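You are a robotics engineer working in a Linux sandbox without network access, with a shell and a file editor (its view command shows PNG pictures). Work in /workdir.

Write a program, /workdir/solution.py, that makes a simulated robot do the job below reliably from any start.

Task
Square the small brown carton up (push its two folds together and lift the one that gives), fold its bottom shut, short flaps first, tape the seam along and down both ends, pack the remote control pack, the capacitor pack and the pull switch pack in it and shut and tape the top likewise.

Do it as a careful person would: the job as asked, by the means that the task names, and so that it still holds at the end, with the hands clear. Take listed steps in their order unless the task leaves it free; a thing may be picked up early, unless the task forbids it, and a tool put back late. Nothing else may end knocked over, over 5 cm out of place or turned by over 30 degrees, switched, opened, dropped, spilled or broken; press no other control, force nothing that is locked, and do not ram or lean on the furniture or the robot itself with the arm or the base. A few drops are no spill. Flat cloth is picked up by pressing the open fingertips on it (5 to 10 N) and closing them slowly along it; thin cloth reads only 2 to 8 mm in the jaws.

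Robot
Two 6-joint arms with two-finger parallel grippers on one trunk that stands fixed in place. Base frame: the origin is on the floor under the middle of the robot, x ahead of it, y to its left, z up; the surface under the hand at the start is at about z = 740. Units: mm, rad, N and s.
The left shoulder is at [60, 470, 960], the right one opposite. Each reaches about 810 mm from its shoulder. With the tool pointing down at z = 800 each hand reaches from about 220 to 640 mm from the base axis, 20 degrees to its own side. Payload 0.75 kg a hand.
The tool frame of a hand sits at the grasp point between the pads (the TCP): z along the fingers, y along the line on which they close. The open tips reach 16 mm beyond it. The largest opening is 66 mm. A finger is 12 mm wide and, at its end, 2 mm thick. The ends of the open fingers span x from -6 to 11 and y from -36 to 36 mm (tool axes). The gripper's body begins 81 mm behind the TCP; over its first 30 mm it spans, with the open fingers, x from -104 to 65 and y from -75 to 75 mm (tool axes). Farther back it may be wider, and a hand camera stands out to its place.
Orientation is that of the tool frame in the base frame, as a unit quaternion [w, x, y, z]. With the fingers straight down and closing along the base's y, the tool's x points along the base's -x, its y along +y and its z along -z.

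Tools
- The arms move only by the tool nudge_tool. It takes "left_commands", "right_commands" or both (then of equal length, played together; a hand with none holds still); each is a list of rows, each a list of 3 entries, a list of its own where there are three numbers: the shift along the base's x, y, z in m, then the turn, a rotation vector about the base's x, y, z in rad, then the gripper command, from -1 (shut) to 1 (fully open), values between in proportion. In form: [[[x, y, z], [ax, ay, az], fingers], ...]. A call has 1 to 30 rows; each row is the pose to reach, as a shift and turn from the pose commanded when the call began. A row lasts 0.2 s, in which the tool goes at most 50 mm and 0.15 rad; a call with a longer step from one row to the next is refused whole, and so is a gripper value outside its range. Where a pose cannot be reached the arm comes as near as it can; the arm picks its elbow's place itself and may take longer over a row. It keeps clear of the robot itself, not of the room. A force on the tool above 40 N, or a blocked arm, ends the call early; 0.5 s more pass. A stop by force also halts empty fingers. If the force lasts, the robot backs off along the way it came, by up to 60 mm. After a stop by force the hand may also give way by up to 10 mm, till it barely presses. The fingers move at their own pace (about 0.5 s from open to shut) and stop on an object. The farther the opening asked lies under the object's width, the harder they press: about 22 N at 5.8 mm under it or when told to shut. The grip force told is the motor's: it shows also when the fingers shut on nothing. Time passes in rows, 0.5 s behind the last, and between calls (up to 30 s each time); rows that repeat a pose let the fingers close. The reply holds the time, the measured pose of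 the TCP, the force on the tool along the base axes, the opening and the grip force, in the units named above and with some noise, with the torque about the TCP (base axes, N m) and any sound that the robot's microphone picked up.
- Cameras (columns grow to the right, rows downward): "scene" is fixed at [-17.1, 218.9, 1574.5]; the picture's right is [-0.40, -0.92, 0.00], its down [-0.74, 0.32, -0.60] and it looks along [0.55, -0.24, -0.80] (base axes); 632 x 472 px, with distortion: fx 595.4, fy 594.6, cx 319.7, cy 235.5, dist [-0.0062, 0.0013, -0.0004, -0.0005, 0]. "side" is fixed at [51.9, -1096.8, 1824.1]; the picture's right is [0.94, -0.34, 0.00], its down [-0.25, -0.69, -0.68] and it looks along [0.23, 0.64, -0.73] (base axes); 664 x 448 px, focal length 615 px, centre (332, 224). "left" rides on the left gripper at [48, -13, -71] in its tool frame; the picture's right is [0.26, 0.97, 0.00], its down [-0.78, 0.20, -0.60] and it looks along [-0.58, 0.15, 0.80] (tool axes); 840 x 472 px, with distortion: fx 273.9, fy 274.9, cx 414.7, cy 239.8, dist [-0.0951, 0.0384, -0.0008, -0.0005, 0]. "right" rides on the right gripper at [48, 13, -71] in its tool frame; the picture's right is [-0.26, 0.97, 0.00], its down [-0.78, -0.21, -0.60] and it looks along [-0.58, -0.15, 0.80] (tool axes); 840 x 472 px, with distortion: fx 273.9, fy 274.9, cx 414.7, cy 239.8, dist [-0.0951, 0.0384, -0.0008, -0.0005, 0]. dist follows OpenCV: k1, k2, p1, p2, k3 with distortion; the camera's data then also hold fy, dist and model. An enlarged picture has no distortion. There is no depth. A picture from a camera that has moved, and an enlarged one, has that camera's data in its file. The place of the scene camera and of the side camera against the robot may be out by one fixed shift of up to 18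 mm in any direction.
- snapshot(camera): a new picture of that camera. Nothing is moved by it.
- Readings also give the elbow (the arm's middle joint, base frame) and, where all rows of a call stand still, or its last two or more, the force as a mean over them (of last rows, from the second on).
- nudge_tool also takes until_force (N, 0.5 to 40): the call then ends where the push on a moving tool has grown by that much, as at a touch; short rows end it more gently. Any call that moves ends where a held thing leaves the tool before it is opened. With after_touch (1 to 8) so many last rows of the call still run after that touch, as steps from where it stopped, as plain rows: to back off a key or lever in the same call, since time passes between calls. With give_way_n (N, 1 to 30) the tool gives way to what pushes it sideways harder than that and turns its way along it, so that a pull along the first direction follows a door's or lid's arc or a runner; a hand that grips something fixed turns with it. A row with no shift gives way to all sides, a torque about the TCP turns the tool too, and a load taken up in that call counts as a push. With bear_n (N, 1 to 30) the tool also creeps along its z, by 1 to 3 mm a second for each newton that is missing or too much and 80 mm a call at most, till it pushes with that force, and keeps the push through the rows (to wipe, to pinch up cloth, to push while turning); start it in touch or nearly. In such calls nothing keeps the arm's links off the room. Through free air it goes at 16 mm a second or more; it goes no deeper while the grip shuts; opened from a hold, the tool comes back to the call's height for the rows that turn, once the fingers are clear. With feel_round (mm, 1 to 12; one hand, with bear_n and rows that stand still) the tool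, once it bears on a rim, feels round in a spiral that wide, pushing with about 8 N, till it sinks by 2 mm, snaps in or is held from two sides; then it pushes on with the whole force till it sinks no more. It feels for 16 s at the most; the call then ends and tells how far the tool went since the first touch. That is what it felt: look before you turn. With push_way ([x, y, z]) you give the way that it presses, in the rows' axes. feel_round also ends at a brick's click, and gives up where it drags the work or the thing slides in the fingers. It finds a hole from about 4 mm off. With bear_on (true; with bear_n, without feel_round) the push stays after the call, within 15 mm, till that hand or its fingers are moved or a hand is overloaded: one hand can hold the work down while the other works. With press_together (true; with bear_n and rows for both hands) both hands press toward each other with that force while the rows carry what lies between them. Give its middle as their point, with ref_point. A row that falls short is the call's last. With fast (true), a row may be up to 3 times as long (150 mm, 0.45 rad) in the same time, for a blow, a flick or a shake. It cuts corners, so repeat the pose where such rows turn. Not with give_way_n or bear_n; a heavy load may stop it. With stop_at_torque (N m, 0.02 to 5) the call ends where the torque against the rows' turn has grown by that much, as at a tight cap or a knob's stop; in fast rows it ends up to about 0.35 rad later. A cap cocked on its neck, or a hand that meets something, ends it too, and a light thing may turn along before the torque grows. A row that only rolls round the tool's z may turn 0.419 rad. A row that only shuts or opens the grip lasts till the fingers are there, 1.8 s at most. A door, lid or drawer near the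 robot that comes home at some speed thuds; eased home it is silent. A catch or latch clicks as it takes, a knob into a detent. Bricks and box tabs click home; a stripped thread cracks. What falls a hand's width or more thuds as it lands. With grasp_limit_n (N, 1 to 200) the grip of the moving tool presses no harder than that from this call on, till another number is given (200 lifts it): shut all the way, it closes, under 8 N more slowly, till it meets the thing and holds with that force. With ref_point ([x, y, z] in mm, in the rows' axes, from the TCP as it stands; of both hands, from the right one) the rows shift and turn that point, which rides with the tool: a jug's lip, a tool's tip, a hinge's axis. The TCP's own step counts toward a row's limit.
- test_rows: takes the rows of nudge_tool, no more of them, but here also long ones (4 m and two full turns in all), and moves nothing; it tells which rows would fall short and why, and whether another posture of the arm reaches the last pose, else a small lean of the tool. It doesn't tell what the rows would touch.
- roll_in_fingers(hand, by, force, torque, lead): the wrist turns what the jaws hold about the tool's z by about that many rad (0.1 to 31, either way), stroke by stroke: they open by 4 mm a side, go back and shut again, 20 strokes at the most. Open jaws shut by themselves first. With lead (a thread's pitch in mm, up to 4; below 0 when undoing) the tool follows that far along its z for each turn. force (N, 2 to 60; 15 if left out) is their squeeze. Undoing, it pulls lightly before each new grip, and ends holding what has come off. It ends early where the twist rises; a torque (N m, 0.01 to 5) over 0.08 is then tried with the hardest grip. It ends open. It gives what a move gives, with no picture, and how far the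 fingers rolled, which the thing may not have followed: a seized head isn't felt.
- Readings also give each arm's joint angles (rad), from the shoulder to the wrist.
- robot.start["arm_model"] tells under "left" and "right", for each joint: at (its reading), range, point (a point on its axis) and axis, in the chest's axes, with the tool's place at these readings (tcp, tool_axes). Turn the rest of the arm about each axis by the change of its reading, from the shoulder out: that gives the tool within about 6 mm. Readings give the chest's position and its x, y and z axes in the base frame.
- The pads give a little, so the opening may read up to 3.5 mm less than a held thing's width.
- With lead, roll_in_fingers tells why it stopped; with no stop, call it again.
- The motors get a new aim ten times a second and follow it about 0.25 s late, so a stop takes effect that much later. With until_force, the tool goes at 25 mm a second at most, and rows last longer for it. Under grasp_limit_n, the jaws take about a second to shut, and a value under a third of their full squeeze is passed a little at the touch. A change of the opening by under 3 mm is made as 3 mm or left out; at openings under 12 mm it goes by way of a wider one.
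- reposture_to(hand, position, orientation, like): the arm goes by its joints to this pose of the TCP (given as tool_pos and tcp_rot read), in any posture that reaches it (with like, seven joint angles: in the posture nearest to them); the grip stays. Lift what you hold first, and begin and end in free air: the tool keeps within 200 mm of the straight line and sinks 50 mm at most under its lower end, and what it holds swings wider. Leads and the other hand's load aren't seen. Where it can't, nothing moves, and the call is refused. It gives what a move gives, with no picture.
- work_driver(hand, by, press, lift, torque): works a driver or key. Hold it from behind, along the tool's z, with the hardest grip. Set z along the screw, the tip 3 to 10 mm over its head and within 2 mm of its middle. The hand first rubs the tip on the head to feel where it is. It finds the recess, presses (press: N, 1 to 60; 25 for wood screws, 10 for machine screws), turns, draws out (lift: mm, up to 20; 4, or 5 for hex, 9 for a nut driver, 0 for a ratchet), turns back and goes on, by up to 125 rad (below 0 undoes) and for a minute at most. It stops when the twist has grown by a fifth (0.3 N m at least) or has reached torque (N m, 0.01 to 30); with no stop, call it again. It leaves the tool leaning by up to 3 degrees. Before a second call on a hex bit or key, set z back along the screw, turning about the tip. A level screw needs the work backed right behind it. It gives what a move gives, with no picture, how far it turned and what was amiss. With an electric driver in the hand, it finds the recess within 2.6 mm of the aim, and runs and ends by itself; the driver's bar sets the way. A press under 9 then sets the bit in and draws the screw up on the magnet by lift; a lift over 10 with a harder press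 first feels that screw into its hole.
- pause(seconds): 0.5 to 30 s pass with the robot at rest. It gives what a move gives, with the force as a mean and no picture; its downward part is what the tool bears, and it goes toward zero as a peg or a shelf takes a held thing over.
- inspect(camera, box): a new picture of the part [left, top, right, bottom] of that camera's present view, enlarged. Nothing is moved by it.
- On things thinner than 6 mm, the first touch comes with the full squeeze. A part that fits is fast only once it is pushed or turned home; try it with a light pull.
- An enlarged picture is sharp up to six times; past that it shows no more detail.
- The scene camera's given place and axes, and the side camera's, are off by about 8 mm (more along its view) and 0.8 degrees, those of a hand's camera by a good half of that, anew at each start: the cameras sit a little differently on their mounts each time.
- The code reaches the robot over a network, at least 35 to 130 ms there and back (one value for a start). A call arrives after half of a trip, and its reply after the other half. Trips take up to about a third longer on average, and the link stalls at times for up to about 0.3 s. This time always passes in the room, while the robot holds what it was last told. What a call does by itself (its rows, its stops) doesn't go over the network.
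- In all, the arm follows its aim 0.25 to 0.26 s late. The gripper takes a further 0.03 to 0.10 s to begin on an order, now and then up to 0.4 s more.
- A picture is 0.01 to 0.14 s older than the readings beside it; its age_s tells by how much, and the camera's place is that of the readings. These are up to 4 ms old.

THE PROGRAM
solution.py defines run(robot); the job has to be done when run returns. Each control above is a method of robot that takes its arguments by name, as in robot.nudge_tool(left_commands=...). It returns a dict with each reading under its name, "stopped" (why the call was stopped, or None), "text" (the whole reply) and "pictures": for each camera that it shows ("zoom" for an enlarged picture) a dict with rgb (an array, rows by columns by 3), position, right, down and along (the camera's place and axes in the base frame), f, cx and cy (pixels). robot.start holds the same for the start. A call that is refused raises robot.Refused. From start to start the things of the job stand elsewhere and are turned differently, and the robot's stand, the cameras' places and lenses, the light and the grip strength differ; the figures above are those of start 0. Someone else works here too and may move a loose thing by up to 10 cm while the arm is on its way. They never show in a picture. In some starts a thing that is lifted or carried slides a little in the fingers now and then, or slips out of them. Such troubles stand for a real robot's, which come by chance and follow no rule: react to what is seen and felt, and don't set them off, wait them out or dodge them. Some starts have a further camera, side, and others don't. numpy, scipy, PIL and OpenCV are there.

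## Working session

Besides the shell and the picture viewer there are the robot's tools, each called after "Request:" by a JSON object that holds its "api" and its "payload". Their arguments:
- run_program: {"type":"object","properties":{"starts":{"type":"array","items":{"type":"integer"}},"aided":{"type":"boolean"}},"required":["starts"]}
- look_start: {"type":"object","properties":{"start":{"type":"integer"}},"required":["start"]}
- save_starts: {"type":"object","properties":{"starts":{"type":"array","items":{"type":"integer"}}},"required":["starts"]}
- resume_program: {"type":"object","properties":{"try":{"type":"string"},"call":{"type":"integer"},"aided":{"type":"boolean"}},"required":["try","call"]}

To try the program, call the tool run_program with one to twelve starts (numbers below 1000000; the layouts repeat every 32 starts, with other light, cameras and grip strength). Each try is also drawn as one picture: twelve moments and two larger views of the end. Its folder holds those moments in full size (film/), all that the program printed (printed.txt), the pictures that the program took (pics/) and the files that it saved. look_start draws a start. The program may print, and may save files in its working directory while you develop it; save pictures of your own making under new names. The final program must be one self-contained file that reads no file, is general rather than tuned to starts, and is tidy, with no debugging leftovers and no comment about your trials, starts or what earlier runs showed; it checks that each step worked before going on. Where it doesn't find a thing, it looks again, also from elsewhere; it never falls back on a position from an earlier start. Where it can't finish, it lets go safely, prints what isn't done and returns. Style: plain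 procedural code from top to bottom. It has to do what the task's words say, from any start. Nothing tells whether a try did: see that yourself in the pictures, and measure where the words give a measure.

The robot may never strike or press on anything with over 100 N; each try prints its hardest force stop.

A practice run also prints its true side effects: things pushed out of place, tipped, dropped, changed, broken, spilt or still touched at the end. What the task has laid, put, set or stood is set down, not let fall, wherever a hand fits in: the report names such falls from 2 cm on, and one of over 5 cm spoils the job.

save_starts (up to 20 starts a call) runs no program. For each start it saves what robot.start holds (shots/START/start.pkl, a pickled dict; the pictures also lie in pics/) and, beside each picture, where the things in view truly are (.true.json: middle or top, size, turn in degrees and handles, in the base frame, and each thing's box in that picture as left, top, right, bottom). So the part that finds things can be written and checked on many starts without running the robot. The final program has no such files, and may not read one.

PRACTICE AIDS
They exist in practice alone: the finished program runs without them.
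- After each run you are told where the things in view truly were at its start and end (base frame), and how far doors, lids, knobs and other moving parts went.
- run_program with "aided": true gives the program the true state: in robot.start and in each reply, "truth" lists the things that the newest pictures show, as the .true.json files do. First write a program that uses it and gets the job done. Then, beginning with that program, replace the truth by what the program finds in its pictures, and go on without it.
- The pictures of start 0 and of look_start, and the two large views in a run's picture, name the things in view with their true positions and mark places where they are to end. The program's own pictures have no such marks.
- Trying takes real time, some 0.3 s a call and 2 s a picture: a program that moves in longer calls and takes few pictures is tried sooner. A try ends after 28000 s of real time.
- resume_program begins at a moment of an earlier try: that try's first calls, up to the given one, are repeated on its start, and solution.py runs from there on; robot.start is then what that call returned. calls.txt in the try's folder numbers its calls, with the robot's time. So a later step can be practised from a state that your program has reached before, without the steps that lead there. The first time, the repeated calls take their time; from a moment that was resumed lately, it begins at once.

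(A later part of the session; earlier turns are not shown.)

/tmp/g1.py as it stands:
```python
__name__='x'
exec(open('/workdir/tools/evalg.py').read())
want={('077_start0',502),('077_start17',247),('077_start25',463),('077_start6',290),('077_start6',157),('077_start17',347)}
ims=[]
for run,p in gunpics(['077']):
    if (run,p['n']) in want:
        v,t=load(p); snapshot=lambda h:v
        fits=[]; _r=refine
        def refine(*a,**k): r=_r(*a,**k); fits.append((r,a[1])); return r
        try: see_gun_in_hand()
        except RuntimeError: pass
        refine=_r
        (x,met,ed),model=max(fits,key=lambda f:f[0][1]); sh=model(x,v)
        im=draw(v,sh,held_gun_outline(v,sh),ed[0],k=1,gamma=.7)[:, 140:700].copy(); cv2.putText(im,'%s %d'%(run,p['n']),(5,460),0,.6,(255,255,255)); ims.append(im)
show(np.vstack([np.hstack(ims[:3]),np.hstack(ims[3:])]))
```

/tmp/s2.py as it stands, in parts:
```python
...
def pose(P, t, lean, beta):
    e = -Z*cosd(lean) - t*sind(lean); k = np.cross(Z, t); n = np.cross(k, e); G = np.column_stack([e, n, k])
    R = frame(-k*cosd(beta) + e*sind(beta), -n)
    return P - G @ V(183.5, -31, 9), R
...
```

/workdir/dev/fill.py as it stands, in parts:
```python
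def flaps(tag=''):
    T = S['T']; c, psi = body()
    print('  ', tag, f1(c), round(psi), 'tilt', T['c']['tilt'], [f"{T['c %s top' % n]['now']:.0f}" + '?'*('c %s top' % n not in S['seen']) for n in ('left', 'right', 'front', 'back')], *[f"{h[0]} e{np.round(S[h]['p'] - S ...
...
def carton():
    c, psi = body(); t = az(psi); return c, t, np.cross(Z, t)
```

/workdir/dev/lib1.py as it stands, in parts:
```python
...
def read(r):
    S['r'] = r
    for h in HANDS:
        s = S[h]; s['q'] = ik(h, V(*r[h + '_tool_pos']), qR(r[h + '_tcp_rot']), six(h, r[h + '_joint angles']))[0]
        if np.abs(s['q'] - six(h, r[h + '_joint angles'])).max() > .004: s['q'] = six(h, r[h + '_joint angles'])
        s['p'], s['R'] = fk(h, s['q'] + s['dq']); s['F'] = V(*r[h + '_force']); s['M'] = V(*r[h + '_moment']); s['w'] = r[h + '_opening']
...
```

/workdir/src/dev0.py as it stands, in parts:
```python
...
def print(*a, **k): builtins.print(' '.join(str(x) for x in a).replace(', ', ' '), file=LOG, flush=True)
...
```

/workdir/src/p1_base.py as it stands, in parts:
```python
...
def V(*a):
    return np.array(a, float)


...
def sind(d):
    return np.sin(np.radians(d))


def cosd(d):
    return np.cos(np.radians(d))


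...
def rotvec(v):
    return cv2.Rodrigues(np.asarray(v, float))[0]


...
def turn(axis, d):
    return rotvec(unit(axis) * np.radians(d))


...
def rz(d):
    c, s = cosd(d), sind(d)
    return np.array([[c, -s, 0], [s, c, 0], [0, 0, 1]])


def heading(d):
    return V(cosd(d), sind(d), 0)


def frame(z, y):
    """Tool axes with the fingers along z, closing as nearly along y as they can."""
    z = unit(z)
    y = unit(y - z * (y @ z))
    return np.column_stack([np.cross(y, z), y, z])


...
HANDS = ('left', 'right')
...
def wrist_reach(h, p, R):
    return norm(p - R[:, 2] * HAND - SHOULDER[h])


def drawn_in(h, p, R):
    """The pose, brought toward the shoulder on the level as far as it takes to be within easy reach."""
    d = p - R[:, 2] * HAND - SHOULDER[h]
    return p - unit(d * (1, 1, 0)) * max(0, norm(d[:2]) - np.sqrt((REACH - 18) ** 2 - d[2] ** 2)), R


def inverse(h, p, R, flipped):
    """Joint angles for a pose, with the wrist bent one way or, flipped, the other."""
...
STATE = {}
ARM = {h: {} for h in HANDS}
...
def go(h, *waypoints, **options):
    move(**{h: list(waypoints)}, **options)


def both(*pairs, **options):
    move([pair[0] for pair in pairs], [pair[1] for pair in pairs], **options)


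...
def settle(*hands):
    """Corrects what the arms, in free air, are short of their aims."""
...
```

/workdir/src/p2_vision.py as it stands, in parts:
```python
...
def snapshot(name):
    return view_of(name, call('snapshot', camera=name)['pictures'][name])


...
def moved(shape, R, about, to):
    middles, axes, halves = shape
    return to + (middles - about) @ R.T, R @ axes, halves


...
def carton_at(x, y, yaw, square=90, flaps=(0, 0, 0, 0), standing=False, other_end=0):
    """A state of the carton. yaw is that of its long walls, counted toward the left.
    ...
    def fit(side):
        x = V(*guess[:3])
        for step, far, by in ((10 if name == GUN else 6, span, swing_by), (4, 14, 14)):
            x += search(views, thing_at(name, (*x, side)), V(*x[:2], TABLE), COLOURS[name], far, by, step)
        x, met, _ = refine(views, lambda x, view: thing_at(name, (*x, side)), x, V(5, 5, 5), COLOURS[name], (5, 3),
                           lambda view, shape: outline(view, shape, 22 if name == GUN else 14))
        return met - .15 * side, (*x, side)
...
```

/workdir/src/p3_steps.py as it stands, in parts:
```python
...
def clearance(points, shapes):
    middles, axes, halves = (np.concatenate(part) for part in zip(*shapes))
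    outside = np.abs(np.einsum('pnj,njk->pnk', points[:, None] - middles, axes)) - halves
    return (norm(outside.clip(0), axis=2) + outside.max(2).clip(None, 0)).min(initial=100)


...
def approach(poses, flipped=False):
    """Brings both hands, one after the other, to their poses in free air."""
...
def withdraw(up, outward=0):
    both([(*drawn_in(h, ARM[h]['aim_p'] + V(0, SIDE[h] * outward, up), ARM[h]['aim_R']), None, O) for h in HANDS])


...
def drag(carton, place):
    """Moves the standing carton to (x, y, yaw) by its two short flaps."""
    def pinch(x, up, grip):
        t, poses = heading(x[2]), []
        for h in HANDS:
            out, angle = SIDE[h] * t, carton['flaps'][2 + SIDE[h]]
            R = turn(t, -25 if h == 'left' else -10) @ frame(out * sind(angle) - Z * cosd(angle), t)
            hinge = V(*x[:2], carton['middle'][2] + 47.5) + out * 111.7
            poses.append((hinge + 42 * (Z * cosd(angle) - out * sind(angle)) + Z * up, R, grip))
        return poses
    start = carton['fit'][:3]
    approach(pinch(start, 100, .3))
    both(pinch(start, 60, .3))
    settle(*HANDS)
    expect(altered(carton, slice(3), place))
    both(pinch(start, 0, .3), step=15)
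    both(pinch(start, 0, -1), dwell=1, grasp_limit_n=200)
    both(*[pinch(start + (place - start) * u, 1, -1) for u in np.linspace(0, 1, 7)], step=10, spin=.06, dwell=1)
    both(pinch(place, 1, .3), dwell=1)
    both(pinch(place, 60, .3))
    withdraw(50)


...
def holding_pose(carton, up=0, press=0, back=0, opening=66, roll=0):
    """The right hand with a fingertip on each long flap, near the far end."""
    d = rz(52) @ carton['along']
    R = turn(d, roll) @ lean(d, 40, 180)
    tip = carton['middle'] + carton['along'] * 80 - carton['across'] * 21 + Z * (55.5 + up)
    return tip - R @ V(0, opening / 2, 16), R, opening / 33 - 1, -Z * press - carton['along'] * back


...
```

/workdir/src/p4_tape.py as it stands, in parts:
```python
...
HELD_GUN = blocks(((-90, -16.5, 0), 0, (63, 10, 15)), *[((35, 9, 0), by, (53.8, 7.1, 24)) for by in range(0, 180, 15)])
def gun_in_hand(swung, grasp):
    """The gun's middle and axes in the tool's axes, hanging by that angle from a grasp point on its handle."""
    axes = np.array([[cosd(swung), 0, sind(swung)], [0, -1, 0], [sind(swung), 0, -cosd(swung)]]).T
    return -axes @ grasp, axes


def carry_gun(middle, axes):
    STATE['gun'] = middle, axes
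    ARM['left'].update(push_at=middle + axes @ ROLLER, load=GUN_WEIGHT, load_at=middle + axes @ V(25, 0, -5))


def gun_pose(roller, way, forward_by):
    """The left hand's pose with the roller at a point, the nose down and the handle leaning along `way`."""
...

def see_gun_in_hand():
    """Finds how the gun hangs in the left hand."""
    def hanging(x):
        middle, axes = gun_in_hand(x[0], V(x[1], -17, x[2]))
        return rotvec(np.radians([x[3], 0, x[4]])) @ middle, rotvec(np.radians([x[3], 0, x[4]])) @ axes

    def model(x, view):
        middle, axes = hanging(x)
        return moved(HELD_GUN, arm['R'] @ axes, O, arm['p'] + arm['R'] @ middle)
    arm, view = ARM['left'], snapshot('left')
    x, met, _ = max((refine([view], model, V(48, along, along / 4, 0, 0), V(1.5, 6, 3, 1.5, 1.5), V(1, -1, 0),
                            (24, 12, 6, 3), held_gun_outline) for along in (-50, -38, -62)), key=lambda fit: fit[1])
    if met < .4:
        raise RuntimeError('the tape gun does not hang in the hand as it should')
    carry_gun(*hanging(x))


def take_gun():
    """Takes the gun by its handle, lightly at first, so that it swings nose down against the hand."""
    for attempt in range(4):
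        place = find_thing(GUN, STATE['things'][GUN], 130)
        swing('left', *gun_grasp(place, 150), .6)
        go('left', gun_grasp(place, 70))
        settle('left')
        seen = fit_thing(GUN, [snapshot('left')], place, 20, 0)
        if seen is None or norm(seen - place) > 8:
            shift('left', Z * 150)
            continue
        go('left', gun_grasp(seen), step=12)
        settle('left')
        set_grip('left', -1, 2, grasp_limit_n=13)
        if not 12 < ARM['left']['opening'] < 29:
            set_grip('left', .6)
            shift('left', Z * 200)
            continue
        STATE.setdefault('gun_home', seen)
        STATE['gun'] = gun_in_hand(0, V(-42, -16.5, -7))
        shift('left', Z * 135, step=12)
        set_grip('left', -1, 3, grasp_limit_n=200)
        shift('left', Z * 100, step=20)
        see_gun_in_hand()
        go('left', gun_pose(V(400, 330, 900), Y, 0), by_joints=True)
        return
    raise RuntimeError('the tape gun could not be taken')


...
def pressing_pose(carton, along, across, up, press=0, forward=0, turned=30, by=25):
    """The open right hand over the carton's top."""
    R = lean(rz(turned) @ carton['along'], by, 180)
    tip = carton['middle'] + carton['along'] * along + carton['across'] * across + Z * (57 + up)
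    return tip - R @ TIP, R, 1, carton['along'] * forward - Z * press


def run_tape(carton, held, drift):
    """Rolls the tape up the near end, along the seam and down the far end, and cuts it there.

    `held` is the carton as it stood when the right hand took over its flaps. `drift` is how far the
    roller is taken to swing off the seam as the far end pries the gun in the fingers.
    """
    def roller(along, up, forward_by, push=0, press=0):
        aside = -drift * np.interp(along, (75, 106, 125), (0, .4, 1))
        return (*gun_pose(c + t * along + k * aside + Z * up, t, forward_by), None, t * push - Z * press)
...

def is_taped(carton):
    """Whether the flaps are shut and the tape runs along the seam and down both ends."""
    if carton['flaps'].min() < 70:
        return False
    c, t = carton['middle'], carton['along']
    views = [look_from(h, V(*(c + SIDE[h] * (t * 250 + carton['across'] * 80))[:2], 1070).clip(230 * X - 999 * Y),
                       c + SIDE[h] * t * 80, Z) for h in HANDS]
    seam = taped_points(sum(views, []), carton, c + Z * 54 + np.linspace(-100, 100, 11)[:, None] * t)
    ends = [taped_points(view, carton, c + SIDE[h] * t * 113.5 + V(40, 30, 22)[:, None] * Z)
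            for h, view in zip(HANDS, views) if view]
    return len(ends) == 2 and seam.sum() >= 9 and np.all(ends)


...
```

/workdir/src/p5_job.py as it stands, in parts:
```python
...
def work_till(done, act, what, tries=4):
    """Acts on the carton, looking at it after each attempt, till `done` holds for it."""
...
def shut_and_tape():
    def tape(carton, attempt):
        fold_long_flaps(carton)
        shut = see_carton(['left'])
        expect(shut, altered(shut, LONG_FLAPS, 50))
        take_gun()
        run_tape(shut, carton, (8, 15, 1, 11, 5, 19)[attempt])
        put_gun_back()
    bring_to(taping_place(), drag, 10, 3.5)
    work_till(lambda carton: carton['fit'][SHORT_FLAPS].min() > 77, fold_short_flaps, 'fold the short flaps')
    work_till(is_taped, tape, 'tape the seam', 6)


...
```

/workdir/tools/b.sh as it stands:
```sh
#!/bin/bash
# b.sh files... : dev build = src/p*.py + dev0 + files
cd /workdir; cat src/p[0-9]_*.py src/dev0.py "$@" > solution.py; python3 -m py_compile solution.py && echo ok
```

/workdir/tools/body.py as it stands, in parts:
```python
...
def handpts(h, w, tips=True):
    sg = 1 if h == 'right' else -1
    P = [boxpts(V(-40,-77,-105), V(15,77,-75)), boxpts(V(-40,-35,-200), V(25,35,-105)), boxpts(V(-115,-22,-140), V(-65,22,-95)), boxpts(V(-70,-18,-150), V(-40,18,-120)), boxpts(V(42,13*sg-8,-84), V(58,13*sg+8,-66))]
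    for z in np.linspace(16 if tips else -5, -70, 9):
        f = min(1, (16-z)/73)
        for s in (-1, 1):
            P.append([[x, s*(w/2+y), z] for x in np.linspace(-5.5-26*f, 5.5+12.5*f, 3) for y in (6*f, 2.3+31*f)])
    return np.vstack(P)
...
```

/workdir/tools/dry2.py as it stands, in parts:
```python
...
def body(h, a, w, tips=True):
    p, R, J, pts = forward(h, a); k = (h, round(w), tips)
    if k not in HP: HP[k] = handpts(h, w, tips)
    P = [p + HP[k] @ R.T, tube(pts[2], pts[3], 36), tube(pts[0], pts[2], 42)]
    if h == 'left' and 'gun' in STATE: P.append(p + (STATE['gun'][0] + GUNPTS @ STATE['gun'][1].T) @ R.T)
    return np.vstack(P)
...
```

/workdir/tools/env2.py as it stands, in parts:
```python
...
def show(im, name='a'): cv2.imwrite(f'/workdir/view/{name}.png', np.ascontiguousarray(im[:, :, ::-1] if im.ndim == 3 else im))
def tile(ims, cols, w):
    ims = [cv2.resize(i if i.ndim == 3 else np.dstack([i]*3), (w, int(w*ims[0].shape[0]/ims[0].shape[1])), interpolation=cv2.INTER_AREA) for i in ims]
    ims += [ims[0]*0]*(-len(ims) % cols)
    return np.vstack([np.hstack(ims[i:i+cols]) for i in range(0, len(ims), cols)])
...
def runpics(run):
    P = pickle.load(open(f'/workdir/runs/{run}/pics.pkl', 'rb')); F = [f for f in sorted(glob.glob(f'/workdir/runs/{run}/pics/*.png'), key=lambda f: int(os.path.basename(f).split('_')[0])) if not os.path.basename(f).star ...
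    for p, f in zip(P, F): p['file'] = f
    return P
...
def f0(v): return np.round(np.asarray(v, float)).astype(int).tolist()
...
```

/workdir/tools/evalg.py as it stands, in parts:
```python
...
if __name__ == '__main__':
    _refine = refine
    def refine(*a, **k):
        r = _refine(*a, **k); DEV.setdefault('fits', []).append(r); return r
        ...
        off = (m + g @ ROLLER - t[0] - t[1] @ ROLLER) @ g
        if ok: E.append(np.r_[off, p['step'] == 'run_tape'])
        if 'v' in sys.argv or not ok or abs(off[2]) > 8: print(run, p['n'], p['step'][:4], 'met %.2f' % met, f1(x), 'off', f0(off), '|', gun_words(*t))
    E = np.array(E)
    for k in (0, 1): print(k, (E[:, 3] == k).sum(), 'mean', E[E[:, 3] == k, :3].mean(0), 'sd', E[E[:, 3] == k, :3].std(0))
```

```bash
cd /workdir; python3 - <<'E'
s=open('src/p4_tape.py').read()
a=s.index('def see_gun_in_hand'); b=s.index('def take_gun')
s=s[:a]+'''def see_gun_in_hand():
    """Finds how the gun hangs in the left hand: how far swung, where gripped, how twisted and pried."""
    def hanging(x):
        middle, axes = gun_in_hand(x[0], V(x[1], -17, x[2]))
        askew = rotvec(axes @ np.radians([x[3], 0, x[4]]))
        return askew @ middle, askew @ axes

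    def model(x, view):
        middle, axes = hanging(x)
        return moved(HELD_GUN, arm['R'] @ axes, O, arm['p'] + arm['R'] @ middle)
    arm, view = ARM['left'], dict(snapshot('left'), hidden=False)
    x, met, _ = max((refine([view], model, V(*guess, -1, 0), V(SB, 6, SZ, ST, SP), V(1, -1, 0), (24, 12, 6, 3), held_gun_outline)
                     for guess in GUESSES), key=lambda fit: fit[1])
    if met < .4:
        raise RuntimeError('the tape gun does not hang in the hand as it should')
    carry_gun(*hanging(x))


'''+s[b:]
open('src/p4_tape.py','w').write(s)
t=open('tools/evalg.py').read()
t=t.replace("    _refine = refine","    exec(os.environ.get('P',''))\n    _refine = refine",1).replace("if ok: E.append(np.r_[off, p['step'] == 'run_tape'])","if ok: E.append(np.r_[off, p['step'] == 'run_tape', met])").replace("abs(off[2]) > 8","abs(off[2]) > 11").replace("E[:, 3] == k, :3].std(0))","E[:, 3] == k, :3].std(0), 'met', np.percentile(E[E[:, 3] == k, 4], (0, 10, 50)))")
open('tools/evalg.py','w').write(t)
E
for P in "SB,SZ,ST,SP=1.5,3,1.5,1.5" "SB,SZ,ST,SP=1.5,3,4,1.5" "SB,SZ,ST,SP=3,6,4,1.5" ; do echo "== $P"; P="$P;GUESSES=((48,-52,-13),(48,-40,-10),(48,-62,-15),(41,-50,10))" python3 tools/evalg.py 071 077 | cut -c1-170; done
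```

```text
== SB,SZ,ST,SP=1.5,3,1.5,1.5
077_start0 502 take met 0.23 [48.4, -60.3, -12.1, -4.0, -0.6] off [28, -14, 132] | beta 45 pry -3.0 lean -9.5 tcp [-56.5, -16.9, -16.1] roller [154, 17, 125]
077_start17 347 take met 0.34 [47.8, -60.5, -9.7, -2.1, 0.3] off [31, 0, 135] | beta 46 pry 0.2 lean -9.8 tcp [-57.4, -14.3, -13.4] roller [151, 31, 128]
077_start17 411 run_ met 0.34 [47.7, -62.2, -9.8, -3.3, 1.4] off [3, 2, -5] | beta 47 pry 0.1 lean -0.9 tcp [-57.2, -17.7, -10.3] roller [142, 30, 137]
077_start25 463 run_ met 0.62 [47.8, -59.6, -9.4, -1.7, 1.1] off [5, 3, 13] | beta 50 pry -1.0 lean 0.9 tcp [-54.7, -15.0, -5.6] roller [129, 29, 146]
0 45 mean [ 1.32 -0.28 -1.66] sd [2.24 2.85 3.74] met [0.46 0.53 0.64]
1 40 mean [ 4.19  0.59 -1.77] sd [2.85 3.02 3.81] met [0.4  0.43 0.49]
== SB,SZ,ST,SP=1.5,3,4,1.5
077_start25 463 run_ met 0.47 [48.4, -58.1, -11.2, -3.3, 0.7] off [3, 1, 13] | beta 50 pry -1.0 lean 0.9 tcp [-54.7, -15.0, -5.6] roller [129, 29, 146]
0 47 mean [ 1.33 -0.22 -2.38] sd [2.18 2.88 3.58] met [0.53 0.55 0.67]
1 41 mean [ 3.78  0.49 -1.52] sd [2.57 3.23 4.28] met [0.41 0.43 0.48]
== SB,SZ,ST,SP=3,6,4,1.5
0 47 mean [ 1.48 -0.19 -2.37] sd [2.19 2.89 3.97] met [0.53 0.56 0.67]
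1 41 mean [ 4.47  0.23 -2.54] sd [3.14 3.48 3.71] met [0.41 0.45 0.49]
```

```bash
cd /workdir; sed -i 's/V(SB, 6, SZ, ST, SP)/V(3, 6, 6, 4, 1.5)/; s/for guess in GUESSES)/for guess in ((48, -52, -13), (48, -40, -10), (48, -62, -15), (41, -50, 10)))/; s/if met < .4:\n        raise RuntimeError(.the tape gun does/XX/' src/p4_tape.py; sed -i "s/im=draw(v,sh/v=ed[0]['view']; v['hidden']=np.zeros((472,840),bool); im=draw(v,sh/" /tmp/g1.py; python3 /tmp/g1.py
```

```text
(no output)
```

View /workdir/view/a.png

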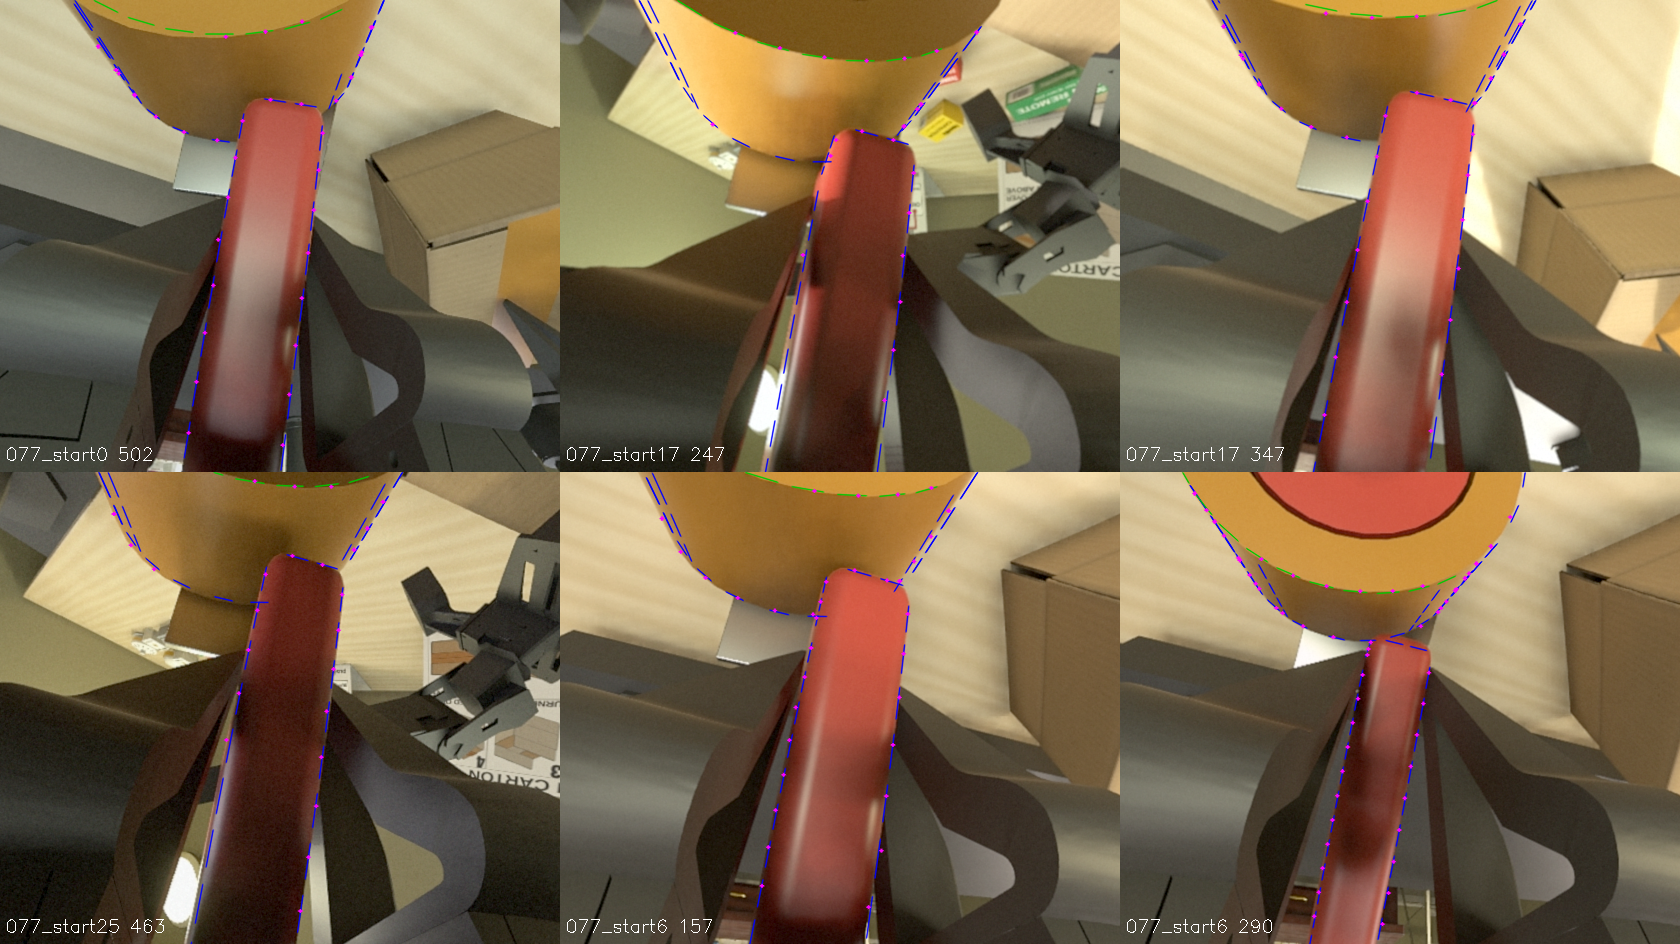

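```bash
cd /workdir; cat > /tmp/g2.py <<'E'
exec(open('/workdir/tools/env2.py').read())
P=runpics('077_start6'); ims=[]
for p in P:
    if 396<p['n']<409 : ims.append(cv2.imread(p['file'])[:,:,::-1]); print(p['n'],p['cam'],p['T']['red tape gun'] if len(ims)==1 else '')
show(tile(ims[:4],2,700))
E
python3 /tmp/g2.py
```

```text
398 left {'name': 'red tape gun', 'centre': [285.0, 238.0, 767.0], 'size': [307.0, 125.0, 58.0], 'yaw': 62.0, 'tilt': 176, 'foot_top_z': [727.0, 808.0], 'handles': [[226.0, 164.0, 761.0]]}
400 left 
402 left 
404 left 
406 right 
408 right 
```

View /workdir/view/a.png

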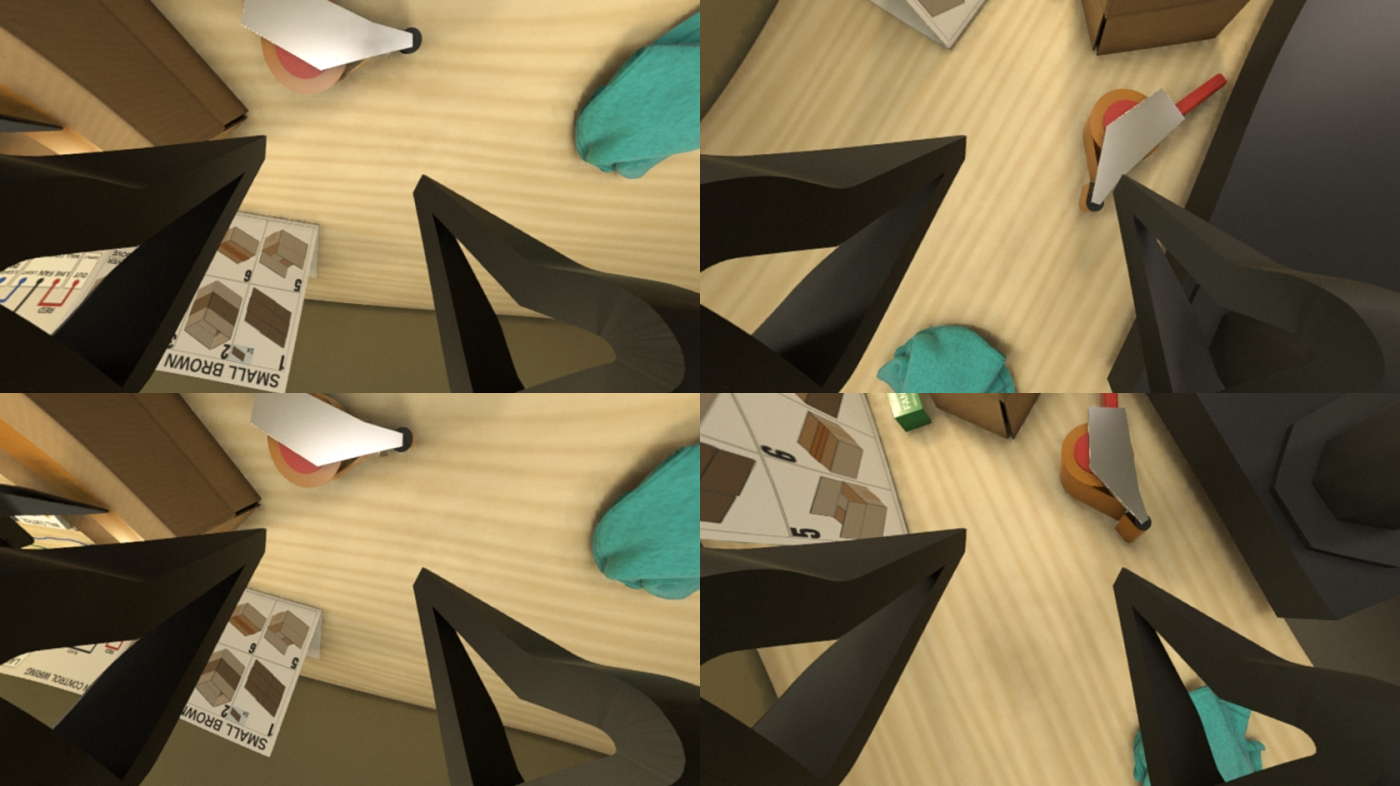

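```bash
cd /workdir; python3 - <<'E'
s=open('src/p4_tape.py').read()
s=s.replace("""    if met < .4:
        raise RuntimeError('the tape gun does not hang""","""    if met < .3 or x[2] > 3:
        raise RuntimeError('the tape gun does not hang""")
a=s.index('def run_tape'); b=s.index('def is_taped')
s=s[:a]+'''def run_tape(carton, held, aside):
    """Rolls the tape up the near end, along the seam and down the far end, and cuts it there.

    `held` is the carton as it stood when the right hand took over its flaps. The roller's places are
    in the carton's axes. Where tape is laid it rips; where it isn't, the roller tries a little to the side.
    """
    def roller(along, up, forward_by, push=0, press=0):
        point = carton['middle'] + axes @ (V(along, 0, up) + amiss)
        return (*gun_pose(point, t, forward_by), None, t * push - Z * press)

    def roller_place():
        return (ARM['left']['p'] + ARM['left']['R'] @ ARM['left']['push_at'] - carton['middle']) @ axes

    def roll(*stations, **options):
        go('left', *[roller(*station) for station in stations], **{'step': 8, **options})

    def roll_near(*stations, step=8):
        both(*[(roller(along, up, 0, push), holding_pose(held, 0, 20, max(0, push - 1.5)))
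               for along, up, push in stations], step=step, dwell=1)

    def roll_far(*stations, step=6):
        both(*[(roller(*station), pressing_pose(carton, -80, -20, 0, 20, -.8 * station[3])) for station in stations],
             step=step, dwell=1)
    t, axes, amiss = carton['along'], rz(carton['yaw']), V(0, aside, 0)
    corner = V(*(carton['middle'] + axes @ V(-160, 130, 0))[:2], 950)
    go('left', *[drawn_in('left', *pose[:2]) for pose in (
        gun_pose(V(260, 230, 980), heading(50), 0), gun_pose(corner, t, 0), roller(-150, 65, 3))])
    see_gun_in_hand()
    roll((-145, 4, 0), step=20)
    settle('left')
    for push, more in ((6, 0), (7, 8), (7, -8), (9, 0)):
        STATE['heard'], amiss[:2] = '', (0, aside + more)
        roll_near((-140, 4, 0), (-128, 4, 0), (-126, 4, 5))
        amiss[0] = np.clip(roller_place()[0] + 126, -10, 12)
        roll_near((-126, 4, push), (-126, 28, push), (-126, 50, push), step=6)
        if 'rip' in STATE['heard']:
            break
        roll_near((-142, 45, 0), (-142, 4, 0), step=12)
    else:
        raise RuntimeError('the tape did not stick')
    roll_near((-126, 70, 5), (-125, 82, 3))
    amiss[0] = 0
    roll((-108, 80, 3, 1), (-104, 68, 4, 1, 5), (-85, 66, 4, 2, 7))
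    go('right', holding_pose(held, 25), pressing_pose(carton, 80, -120, 90, turned=25, by=42), step=15)
    roll((-40, 66, 12, 2, 6), (0, 66, 15, 2, 6), (40, 66, 20, 2, 6), (75, 66, 30, 2, 6))
    go('right', pressing_pose(carton, 60, -140, 90, turned=25, by=42), pressing_pose(carton, -70, -120, 60, by=30),
       *[pressing_pose(carton, -80, -20, up, press) for up, press in ((25, 0), (0, 0), (0, 20))], step=20)
    for more in (0, -9, 18):
        if more:
            roll_far((140, 40, 70, 0), (140, 95, 62, 0), step=12)
            amiss[:2] = 0, amiss[1] + more
            roll((80, 90, 55), (80, 66, 55), (80, 66, 55, 0, 6))
        roll((90, 66, 50, 2, 6), (98, 66, 62, 2, 5), dwell=1)
        amiss[2] = roller_place()[2] - 67
        for along in range(108, 139, 6):
            roll((along, 66, 62, 0, 4), step=4, dwell=1)
            if roller_place()[2] - amiss[2] < 61:
                break
        STATE['heard'], amiss[0] = '', roller_place()[0] - 125
        roll_far((125, 52, 64, -4), (125, 52, 76, -5), step=4)
        amiss[0] = roller_place()[0] - 125
        roll_far((125, 4, 76, -5), step=4)
        if 'rip' in STATE['heard']:
            break
    for forward_by in (55, 44, 38, 32, 26):
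        if 'snap' not in STATE['heard']:
            roll_far((125, 16, forward_by, -5), step=8)
    roll((165, 30, 30), (175, 80, 30), step=15)
    go('right', pressing_pose(carton, -80, -20, 0), pressing_pose(carton, -80, -20, 25), step=12)
    withdraw(60, 50)


'''+s[b:]
open('src/p4_tape.py','w').write(s)
s=open('src/p5_job.py').read()
s=s.replace("(8, 15, 1, 11, 5, 19)[attempt]","(0, 6, -6, 0)[attempt]").replace("work_till(is_taped, tape, 'tape the seam', 6)","work_till(is_taped, tape, 'tape the seam')")
open('src/p5_job.py','w').write(s)
s=open('src/p3_steps.py').read()
s=s.replace("""    approach(pinch(start, 100, .3))
    both(pinch(start, 60, .3))""","""    approach(pinch(start, 100, .3))
    both([(*drawn_in(h, p, R), grip) for h, (p, R, grip) in zip(HANDS, pinch(start, 60, .3))])""")
open('src/p3_steps.py','w').write(s)
E
cat runs/077_start2/log.txt | cut -c1-150 | head -24; cat runs/077_start15/log.txt | cut -c1-150 | sed -n 6,18p; grep drag runs/077_start15/trace.txt | head -30 | cut -c1-150
```

```text
survey [390 -46 88] gauge [-0.1 -0.1 0.9] edge 189 [-3 0 0 0] [0 2 -1 0] [4 2 0 0] [-2 -19 -59 0]
01 slide_flat call 38 t 58 [355 -50 90]
    carton [359 -48 90 2 1 2 -2 0] m0.95
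02 open_carton call 53 t 86 0
    carton [373 -130 87 78 1 3 3 3] m0.90
03 open_carton call 75 t 140 1
    carton [375 -147 87 94 -3 1 2 2] m0.85 | off [-3 -8 0 15 -3 1 2 2] dz 2
04 quarter_turn call 95 t 190 0 90 0 0 20
    carton [380 -145 87 91 1 -2 -1 2] m0.82
05 drag call 112 t 225 [324 5 39]
While trying to move the carton: the left arm cannot reach [ 378.  -19. 1029.]
06 back_off call 116 t 234
    carton [380 -145 87 91 1 -1 -1 1] m0.86
07 drag call 128 t 248 [324 5 39]
While trying to move the carton: the left arm cannot reach [ 381.  -23. 1025.]
08 back_off call 132 t 256
    carton [380 -145 87 91 1 0 -1 2] m0.86
09 drag call 144 t 271 [324 5 39]
While trying to move the carton: the left arm cannot reach [ 378.  -20. 1029.]
10 back_off call 148 t 279
    carton [379 -145 87 90 0 -1 0 1] m0.83
11 drag call 160 t 294 [324 5 39]
While trying to move the carton: the left arm cannot reach [ 381.  -23. 1025.]
12 back_off call 164 t 302
03 quarter_turn call 79 t 145 0 90 0 0 20
    carton [365 -119 85 89 -1 -1 4 7] m0.84
04 drag call 96 t 180 [322 0 38]
While trying to move the carton: the left arm cannot reach [ 375.  -14. 1015.]
05 back_off call 100 t 189
    carton [366 -119 85 89 -1 -2 3 8] m0.84
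06 drag call 112 t 204 [322 0 38]
While trying to move the carton: the left arm cannot reach [ 374.  -10. 1018.]
07 back_off call 116 t 212
    carton [365 -119 85 89 -2 -3 4 6] m0.84
08 drag call 128 t 227 [322 0 38]
    carton [323 -7 39 89 -2 -2 1 0] m0.83
09 fold_short_flaps call 146 t 256 0
97 183 drag+11 l[331 248 1062] F[2 -1 -1] w43 c[369 -121 86 91 0 0 0 0] z866
98 186 drag+11 l[358 23 1057] F[-4 9 -5] w43 c[369 -121 86 91 0 0 0 0] z866
99 187 drag+11 r[339 -271 1054] F[2 1 -2] w43 c[369 -121 86 91 0 0 0 0] z866
100 189 drag+11 r[355 -231 1056] F[-4 -4 -3] w43 c[369 -121 86 91 0 0 0 0] z866
113 206 drag+11 l[332 248 1060] F[3 0 -1] w43 c[369 -121 86 91 0 0 0 0] z866
114 209 drag+11 l[357 24 1058] F[-4 9 -4] w43 c[369 -121 86 91 0 0 0 0] z866
115 210 drag+11 r[338 -272 1050] F[2 1 0] w43 c[369 -121 86 91 0 0 0 0] z866
116 212 drag+11 r[357 -232 1055] F[-3 -3 -3] w43 c[369 -121 86 91 0 0 0 0] z866
129 229 drag+11 l[332 247 1060] F[4 0 -2] w43 c[369 -121 86 91 0 0 0 0] z866
130 231 drag+11 l[359 20 1057] F[-4 9 -4] w43 c[369 -121 86 91 0 0 0 0] z866
131 232 drag+11 r[338 -272 1051] F[3 0 1] w43 c[369 -121 86 91 0 0 0 0] z866
132 234 drag+11 r[355 -233 1054] F[-4 -3 -3] w43 c[369 -121 86 91 0 0 0 0] z866
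133 235 drag+12 l[374 -11 1019] F[-4 8 -4] w43 r[354 -233 1017] F[2 0 3] w43 c[369 -121 86 91 0 0 0 0] z866
134 236 drag+13 l[374 -12 1016] F[-4 9 -3] w43 c[369 -121 86 91 0 0 0 0] z866
135 238 drag+15 l[374 -13 952] F[5 -12 3] w43 r[354 -233 954] F[0 0 2] w43 c[369 -121 86 91 0 0 0 0] z867
136 239 drag+16 l[374 -13 952] F[5 -11 2] w3 r[354 -234 952] F[-2 -3 2] w3 c[369 -122 86 90 0 -2 1 4] z866
137 245 drag+17 l[406 64 953] F[5 -6 0] w3 r[232 -71 955] F[-1 -7 -3] w3 c[322 -5 39 90 0 -3 1 5] z867
138 246 drag+18 l[407 65 952] F[5 -7 1] w43 r[231 -70 956] F[-1 -3 0] w43 c[322 -6 39 90 0 -1 1 1] z866
139 247 drag+19 l[409 64 1014] F[0 -1 -4] w43 r[231 -70 1015] F[0 -1 -3] w43 c[322 -6 39 90 0 -1 1 1] z866
140 248 drag+20 l[408 65 1059] F[1 -2 -2] w43 r[231 -71 1066] F[-3 -7 -4] w43 c[322 -6 39 90 0 -1 1 1] z866
```

```bash
cd /workdir; cat > /tmp/d1.py <<'E'
exec(open('/workdir/tools/env2.py').read()); exec(open('/workdir/tools/body.py').read())
for kind in (0,90):
  for pos in ((380,-145,87),(365,-119,85)):
    c=carton_at(*pos,90,(0,0,0,0),True,kind); t=c['along']; h='left'
    for by in (25,32,39,46):
      for off in (0,-20):
        R=turn(t,-by)@frame(-Z,t); p=V(*pos[:2],c['middle'][2]+47.5)+t*111.7+42*Z-c['across']*off
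        P=p+handpts(h,43,False)@R.T
        sh=tuple(a[[i for i in range(12) if i not in (3*j+1 for j in (1,3))]] for a in c['shape'])
        print(kind,pos,by,off,'reach',[round(wrist_reach(h,p+Z*u,R)) for u in (0,55)],'clear',round(clearance(P,[sh])), 'J',f0(np.degrees(inverse(h,p,R,False)))) if kind==0 else 0
E
python3 /tmp/d1.py
```

```text
0 (380, -145, 87) 25 0 reach [582, 601] clear 2 J [-64, 45, 44, 22, 79, -63]
0 (380, -145, 87) 25 -20 reach [573, 592] clear 9 J [-66, 42, 49, 23, 78, -66]
0 (380, -145, 87) 32 0 reach [569, 587] clear -1 J [-66, 42, 52, 30, 73, -69]
0 (380, -145, 87) 32 -20 reach [560, 579] clear 9 J [-68, 40, 56, 30, 72, -71]
0 (380, -145, 87) 39 0 reach [557, 574] clear 1 J [-68, 40, 58, 38, 68, -75]
0 (380, -145, 87) 39 -20 reach [549, 566] clear 2 J [-70, 38, 61, 39, 68, -78]
0 (380, -145, 87) 46 0 reach [545, 561] clear -2 J [-70, 39, 63, 47, 65, -82]
0 (380, -145, 87) 46 -20 reach [538, 554] clear -1 J [-72, 37, 66, 47, 66, -85]
0 (365, -119, 85) 25 0 reach [553, 573] clear 2 J [-64, 36, 60, 22, 72, -64]
0 (365, -119, 85) 25 -20 reach [543, 564] clear 9 J [-66, 34, 64, 23, 71, -66]
0 (365, -119, 85) 32 0 reach [539, 558] clear -1 J [-66, 34, 66, 30, 67, -70]
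0 (365, -119, 85) 32 -20 reach [530, 550] clear 9 J [-68, 32, 69, 31, 66, -72]
0 (365, -119, 85) 39 0 reach [526, 544] clear 1 J [-68, 33, 71, 39, 63, -77]
0 (365, -119, 85) 39 -20 reach [517, 536] clear 2 J [-70, 31, 74, 40, 63, -80]
0 (365, -119, 85) 46 0 reach [514, 531] clear -2 J [-70, 32, 75, 49, 60, -85]
0 (365, -119, 85) 46 -20 reach [506, 523] clear -1 J [-72, 30, 78, 49, 61, -88]
```

```bash
cd /workdir; python3 - <<'E'
s=open('src/p3_steps.py').read()
s=s.replace("""    approach(pinch(start, 100, .3))
    both([(*drawn_in(h, p, R), grip) for h, (p, R, grip) in zip(HANDS, pinch(start, 60, .3))])""","""    approach(pinch(start, 100, .3))
    both(pinch(start, 55, .3))""")
s=s.replace("""            R = turn(t, -25 if h == 'left' else -10) @ frame(out * sind(angle) - Z * cosd(angle), t)
            hinge = V(*x[:2], carton['middle'][2] + 47.5) + out * 111.7
""","""            by, aside = (32, 20) if h == 'left' else (10, 0)
            R = turn(t, -by) @ frame(out * sind(angle - 3) - Z * cosd(angle - 3), t)
            hinge = V(*x[:2], carton['middle'][2] + 47.5) + out * 111.7 + np.cross(Z, t) * aside
""")
s=s.replace("    both(pinch(place, 60, .3))\n    withdraw(50)","    both(pinch(place, 55, .3))\n    withdraw(55)")
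open('src/p3_steps.py','w').write(s)
E
sed -n 80,120p tools/dry2.py | cut -c1-240; cat tools/dall.sh; timeout 500 python3 tools/dry2.py 2,15,6,19 drag run_tape 2>&1 | cut -c1-200 | tail -50
```

```text
    CUR['leaf'] = (V(*(L[0]['centre'] if L else (STATE['things']['remote control pack'][0] + 175, STATE['things']['remote control pack'][1] + 70, 873)))[None], (rz(L[0]['yaw'] + 90 if L else 0) @ ry(36))[None], V(3, 210, 164)[None])
    for h in HANDS: park(h)
    return True
class Rb:
    class Refused(Exception): pass
args = [a for a in sys.argv[1:] if a.isdigit()]; pat = [a for a in sys.argv[1:] if not a.isdigit()]
for s in [int(a) for a in args] or range(25):
    CUR.update(s=s, shot=shot(s), t=0, pics=0, log='', edge=200); Rb.start = CUR['shot'][0]
    try: run(Rb)
    except Exception as e:
        tb = traceback.extract_tb(e.__traceback__); print(s, 'FAIL', repr(e)[:150], ' '.join('%s:%d' % (f.name, f.lineno) for f in tb[-7:]))
    if args: print(s, 'time', round(CUR['t']), 'pics', CUR['pics'], 'turn', turning_place() if 0 else '', 'tape', taping_place(), CUR['log'])
LIM = dict(gap=25, tab=8, stand=15, wristz=0, lD=18, rD=18, lJ5=18, rJ5=18, llim=4, rlim=4, things=12, CART=15, cart=-1e9 if 'cart' not in pat else 3)
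for s, w in WORST.items():
    bad = ['%s %.0f@%d' % (k, *v) for k, v in w.items() if v[0] < LIM[k]]
    if bad and (not [p for p in pat if p not in ('cart', 'why')] or any(p in s for p in pat)): print(s.ljust(44), ' '.join(bad))
#!/bin/bash
cd /workdir; (OMP_NUM_THREADS=1 python3 tools/dry2.py 0 1 2 3 4 5 6 7 8 9 10 11 24 "$@" > /tmp/d1.txt &  OMP_NUM_THREADS=1 python3 tools/dry2.py 12 13 14 15 16 17 18 19 20 21 22 23 "$@" > /tmp/d2.txt; wait); grep -hv " time " /tmp/d1.txt; echo; grep -hv " time " /tmp/d2.txt
```

```bash
cd /workdir; grep -n "by, aside = \|amiss\[2\]" src/p3_steps.py src/p4_tape.py
timeout 550 python3 tools/dry2.py 2 15 6 19 drag run_tape 2>&1 | cut -c1-200 | tail -40
```

```text
src/p3_steps.py:281:            by, aside = (32, 20) if h == 'left' else (10, 0)
src/p4_tape.py:169:        amiss[2] = roller_place()[2] - 67
src/p4_tape.py:172:            if roller_place()[2] - amiss[2] < 61:
2 time 876 pics 54 turn  tape [324.5    5.    38.62]  [330  10]12.0r22/0/0/10 [330  10]7.0r22/0/0/12 [330  10]12.0r22/0/0/-20
15 time 851 pics 52 turn  tape [324.5    5.    38.62]  [362 -40]12.0r22/0/0/10 [362 -40]1.0r22/0/0/12 [362 -40]12.0r22/0/0/-20
6 time 903 pics 56 turn  tape [334.5   25.    41.12]  [330  70]7.0r30/7/0/34 [330  10]12.0r22/0/0/12 [330  10]12.0r22/0/0/-20
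19 time 828 pics 50 turn  tape [334.5   25.    41.12]  [355 -20]7.0r37/7/12/10 [355 -20]11.0r22/7/0/12 [355 -20]12.0r22/0/0/-20
run_tape:144 < tape:69                       stand 15@2
run_tape:159 < tape:69                       gap 23@6
```

```bash
cd /workdir; tools/b.sh src/dev1.py
```

```text
ok
```

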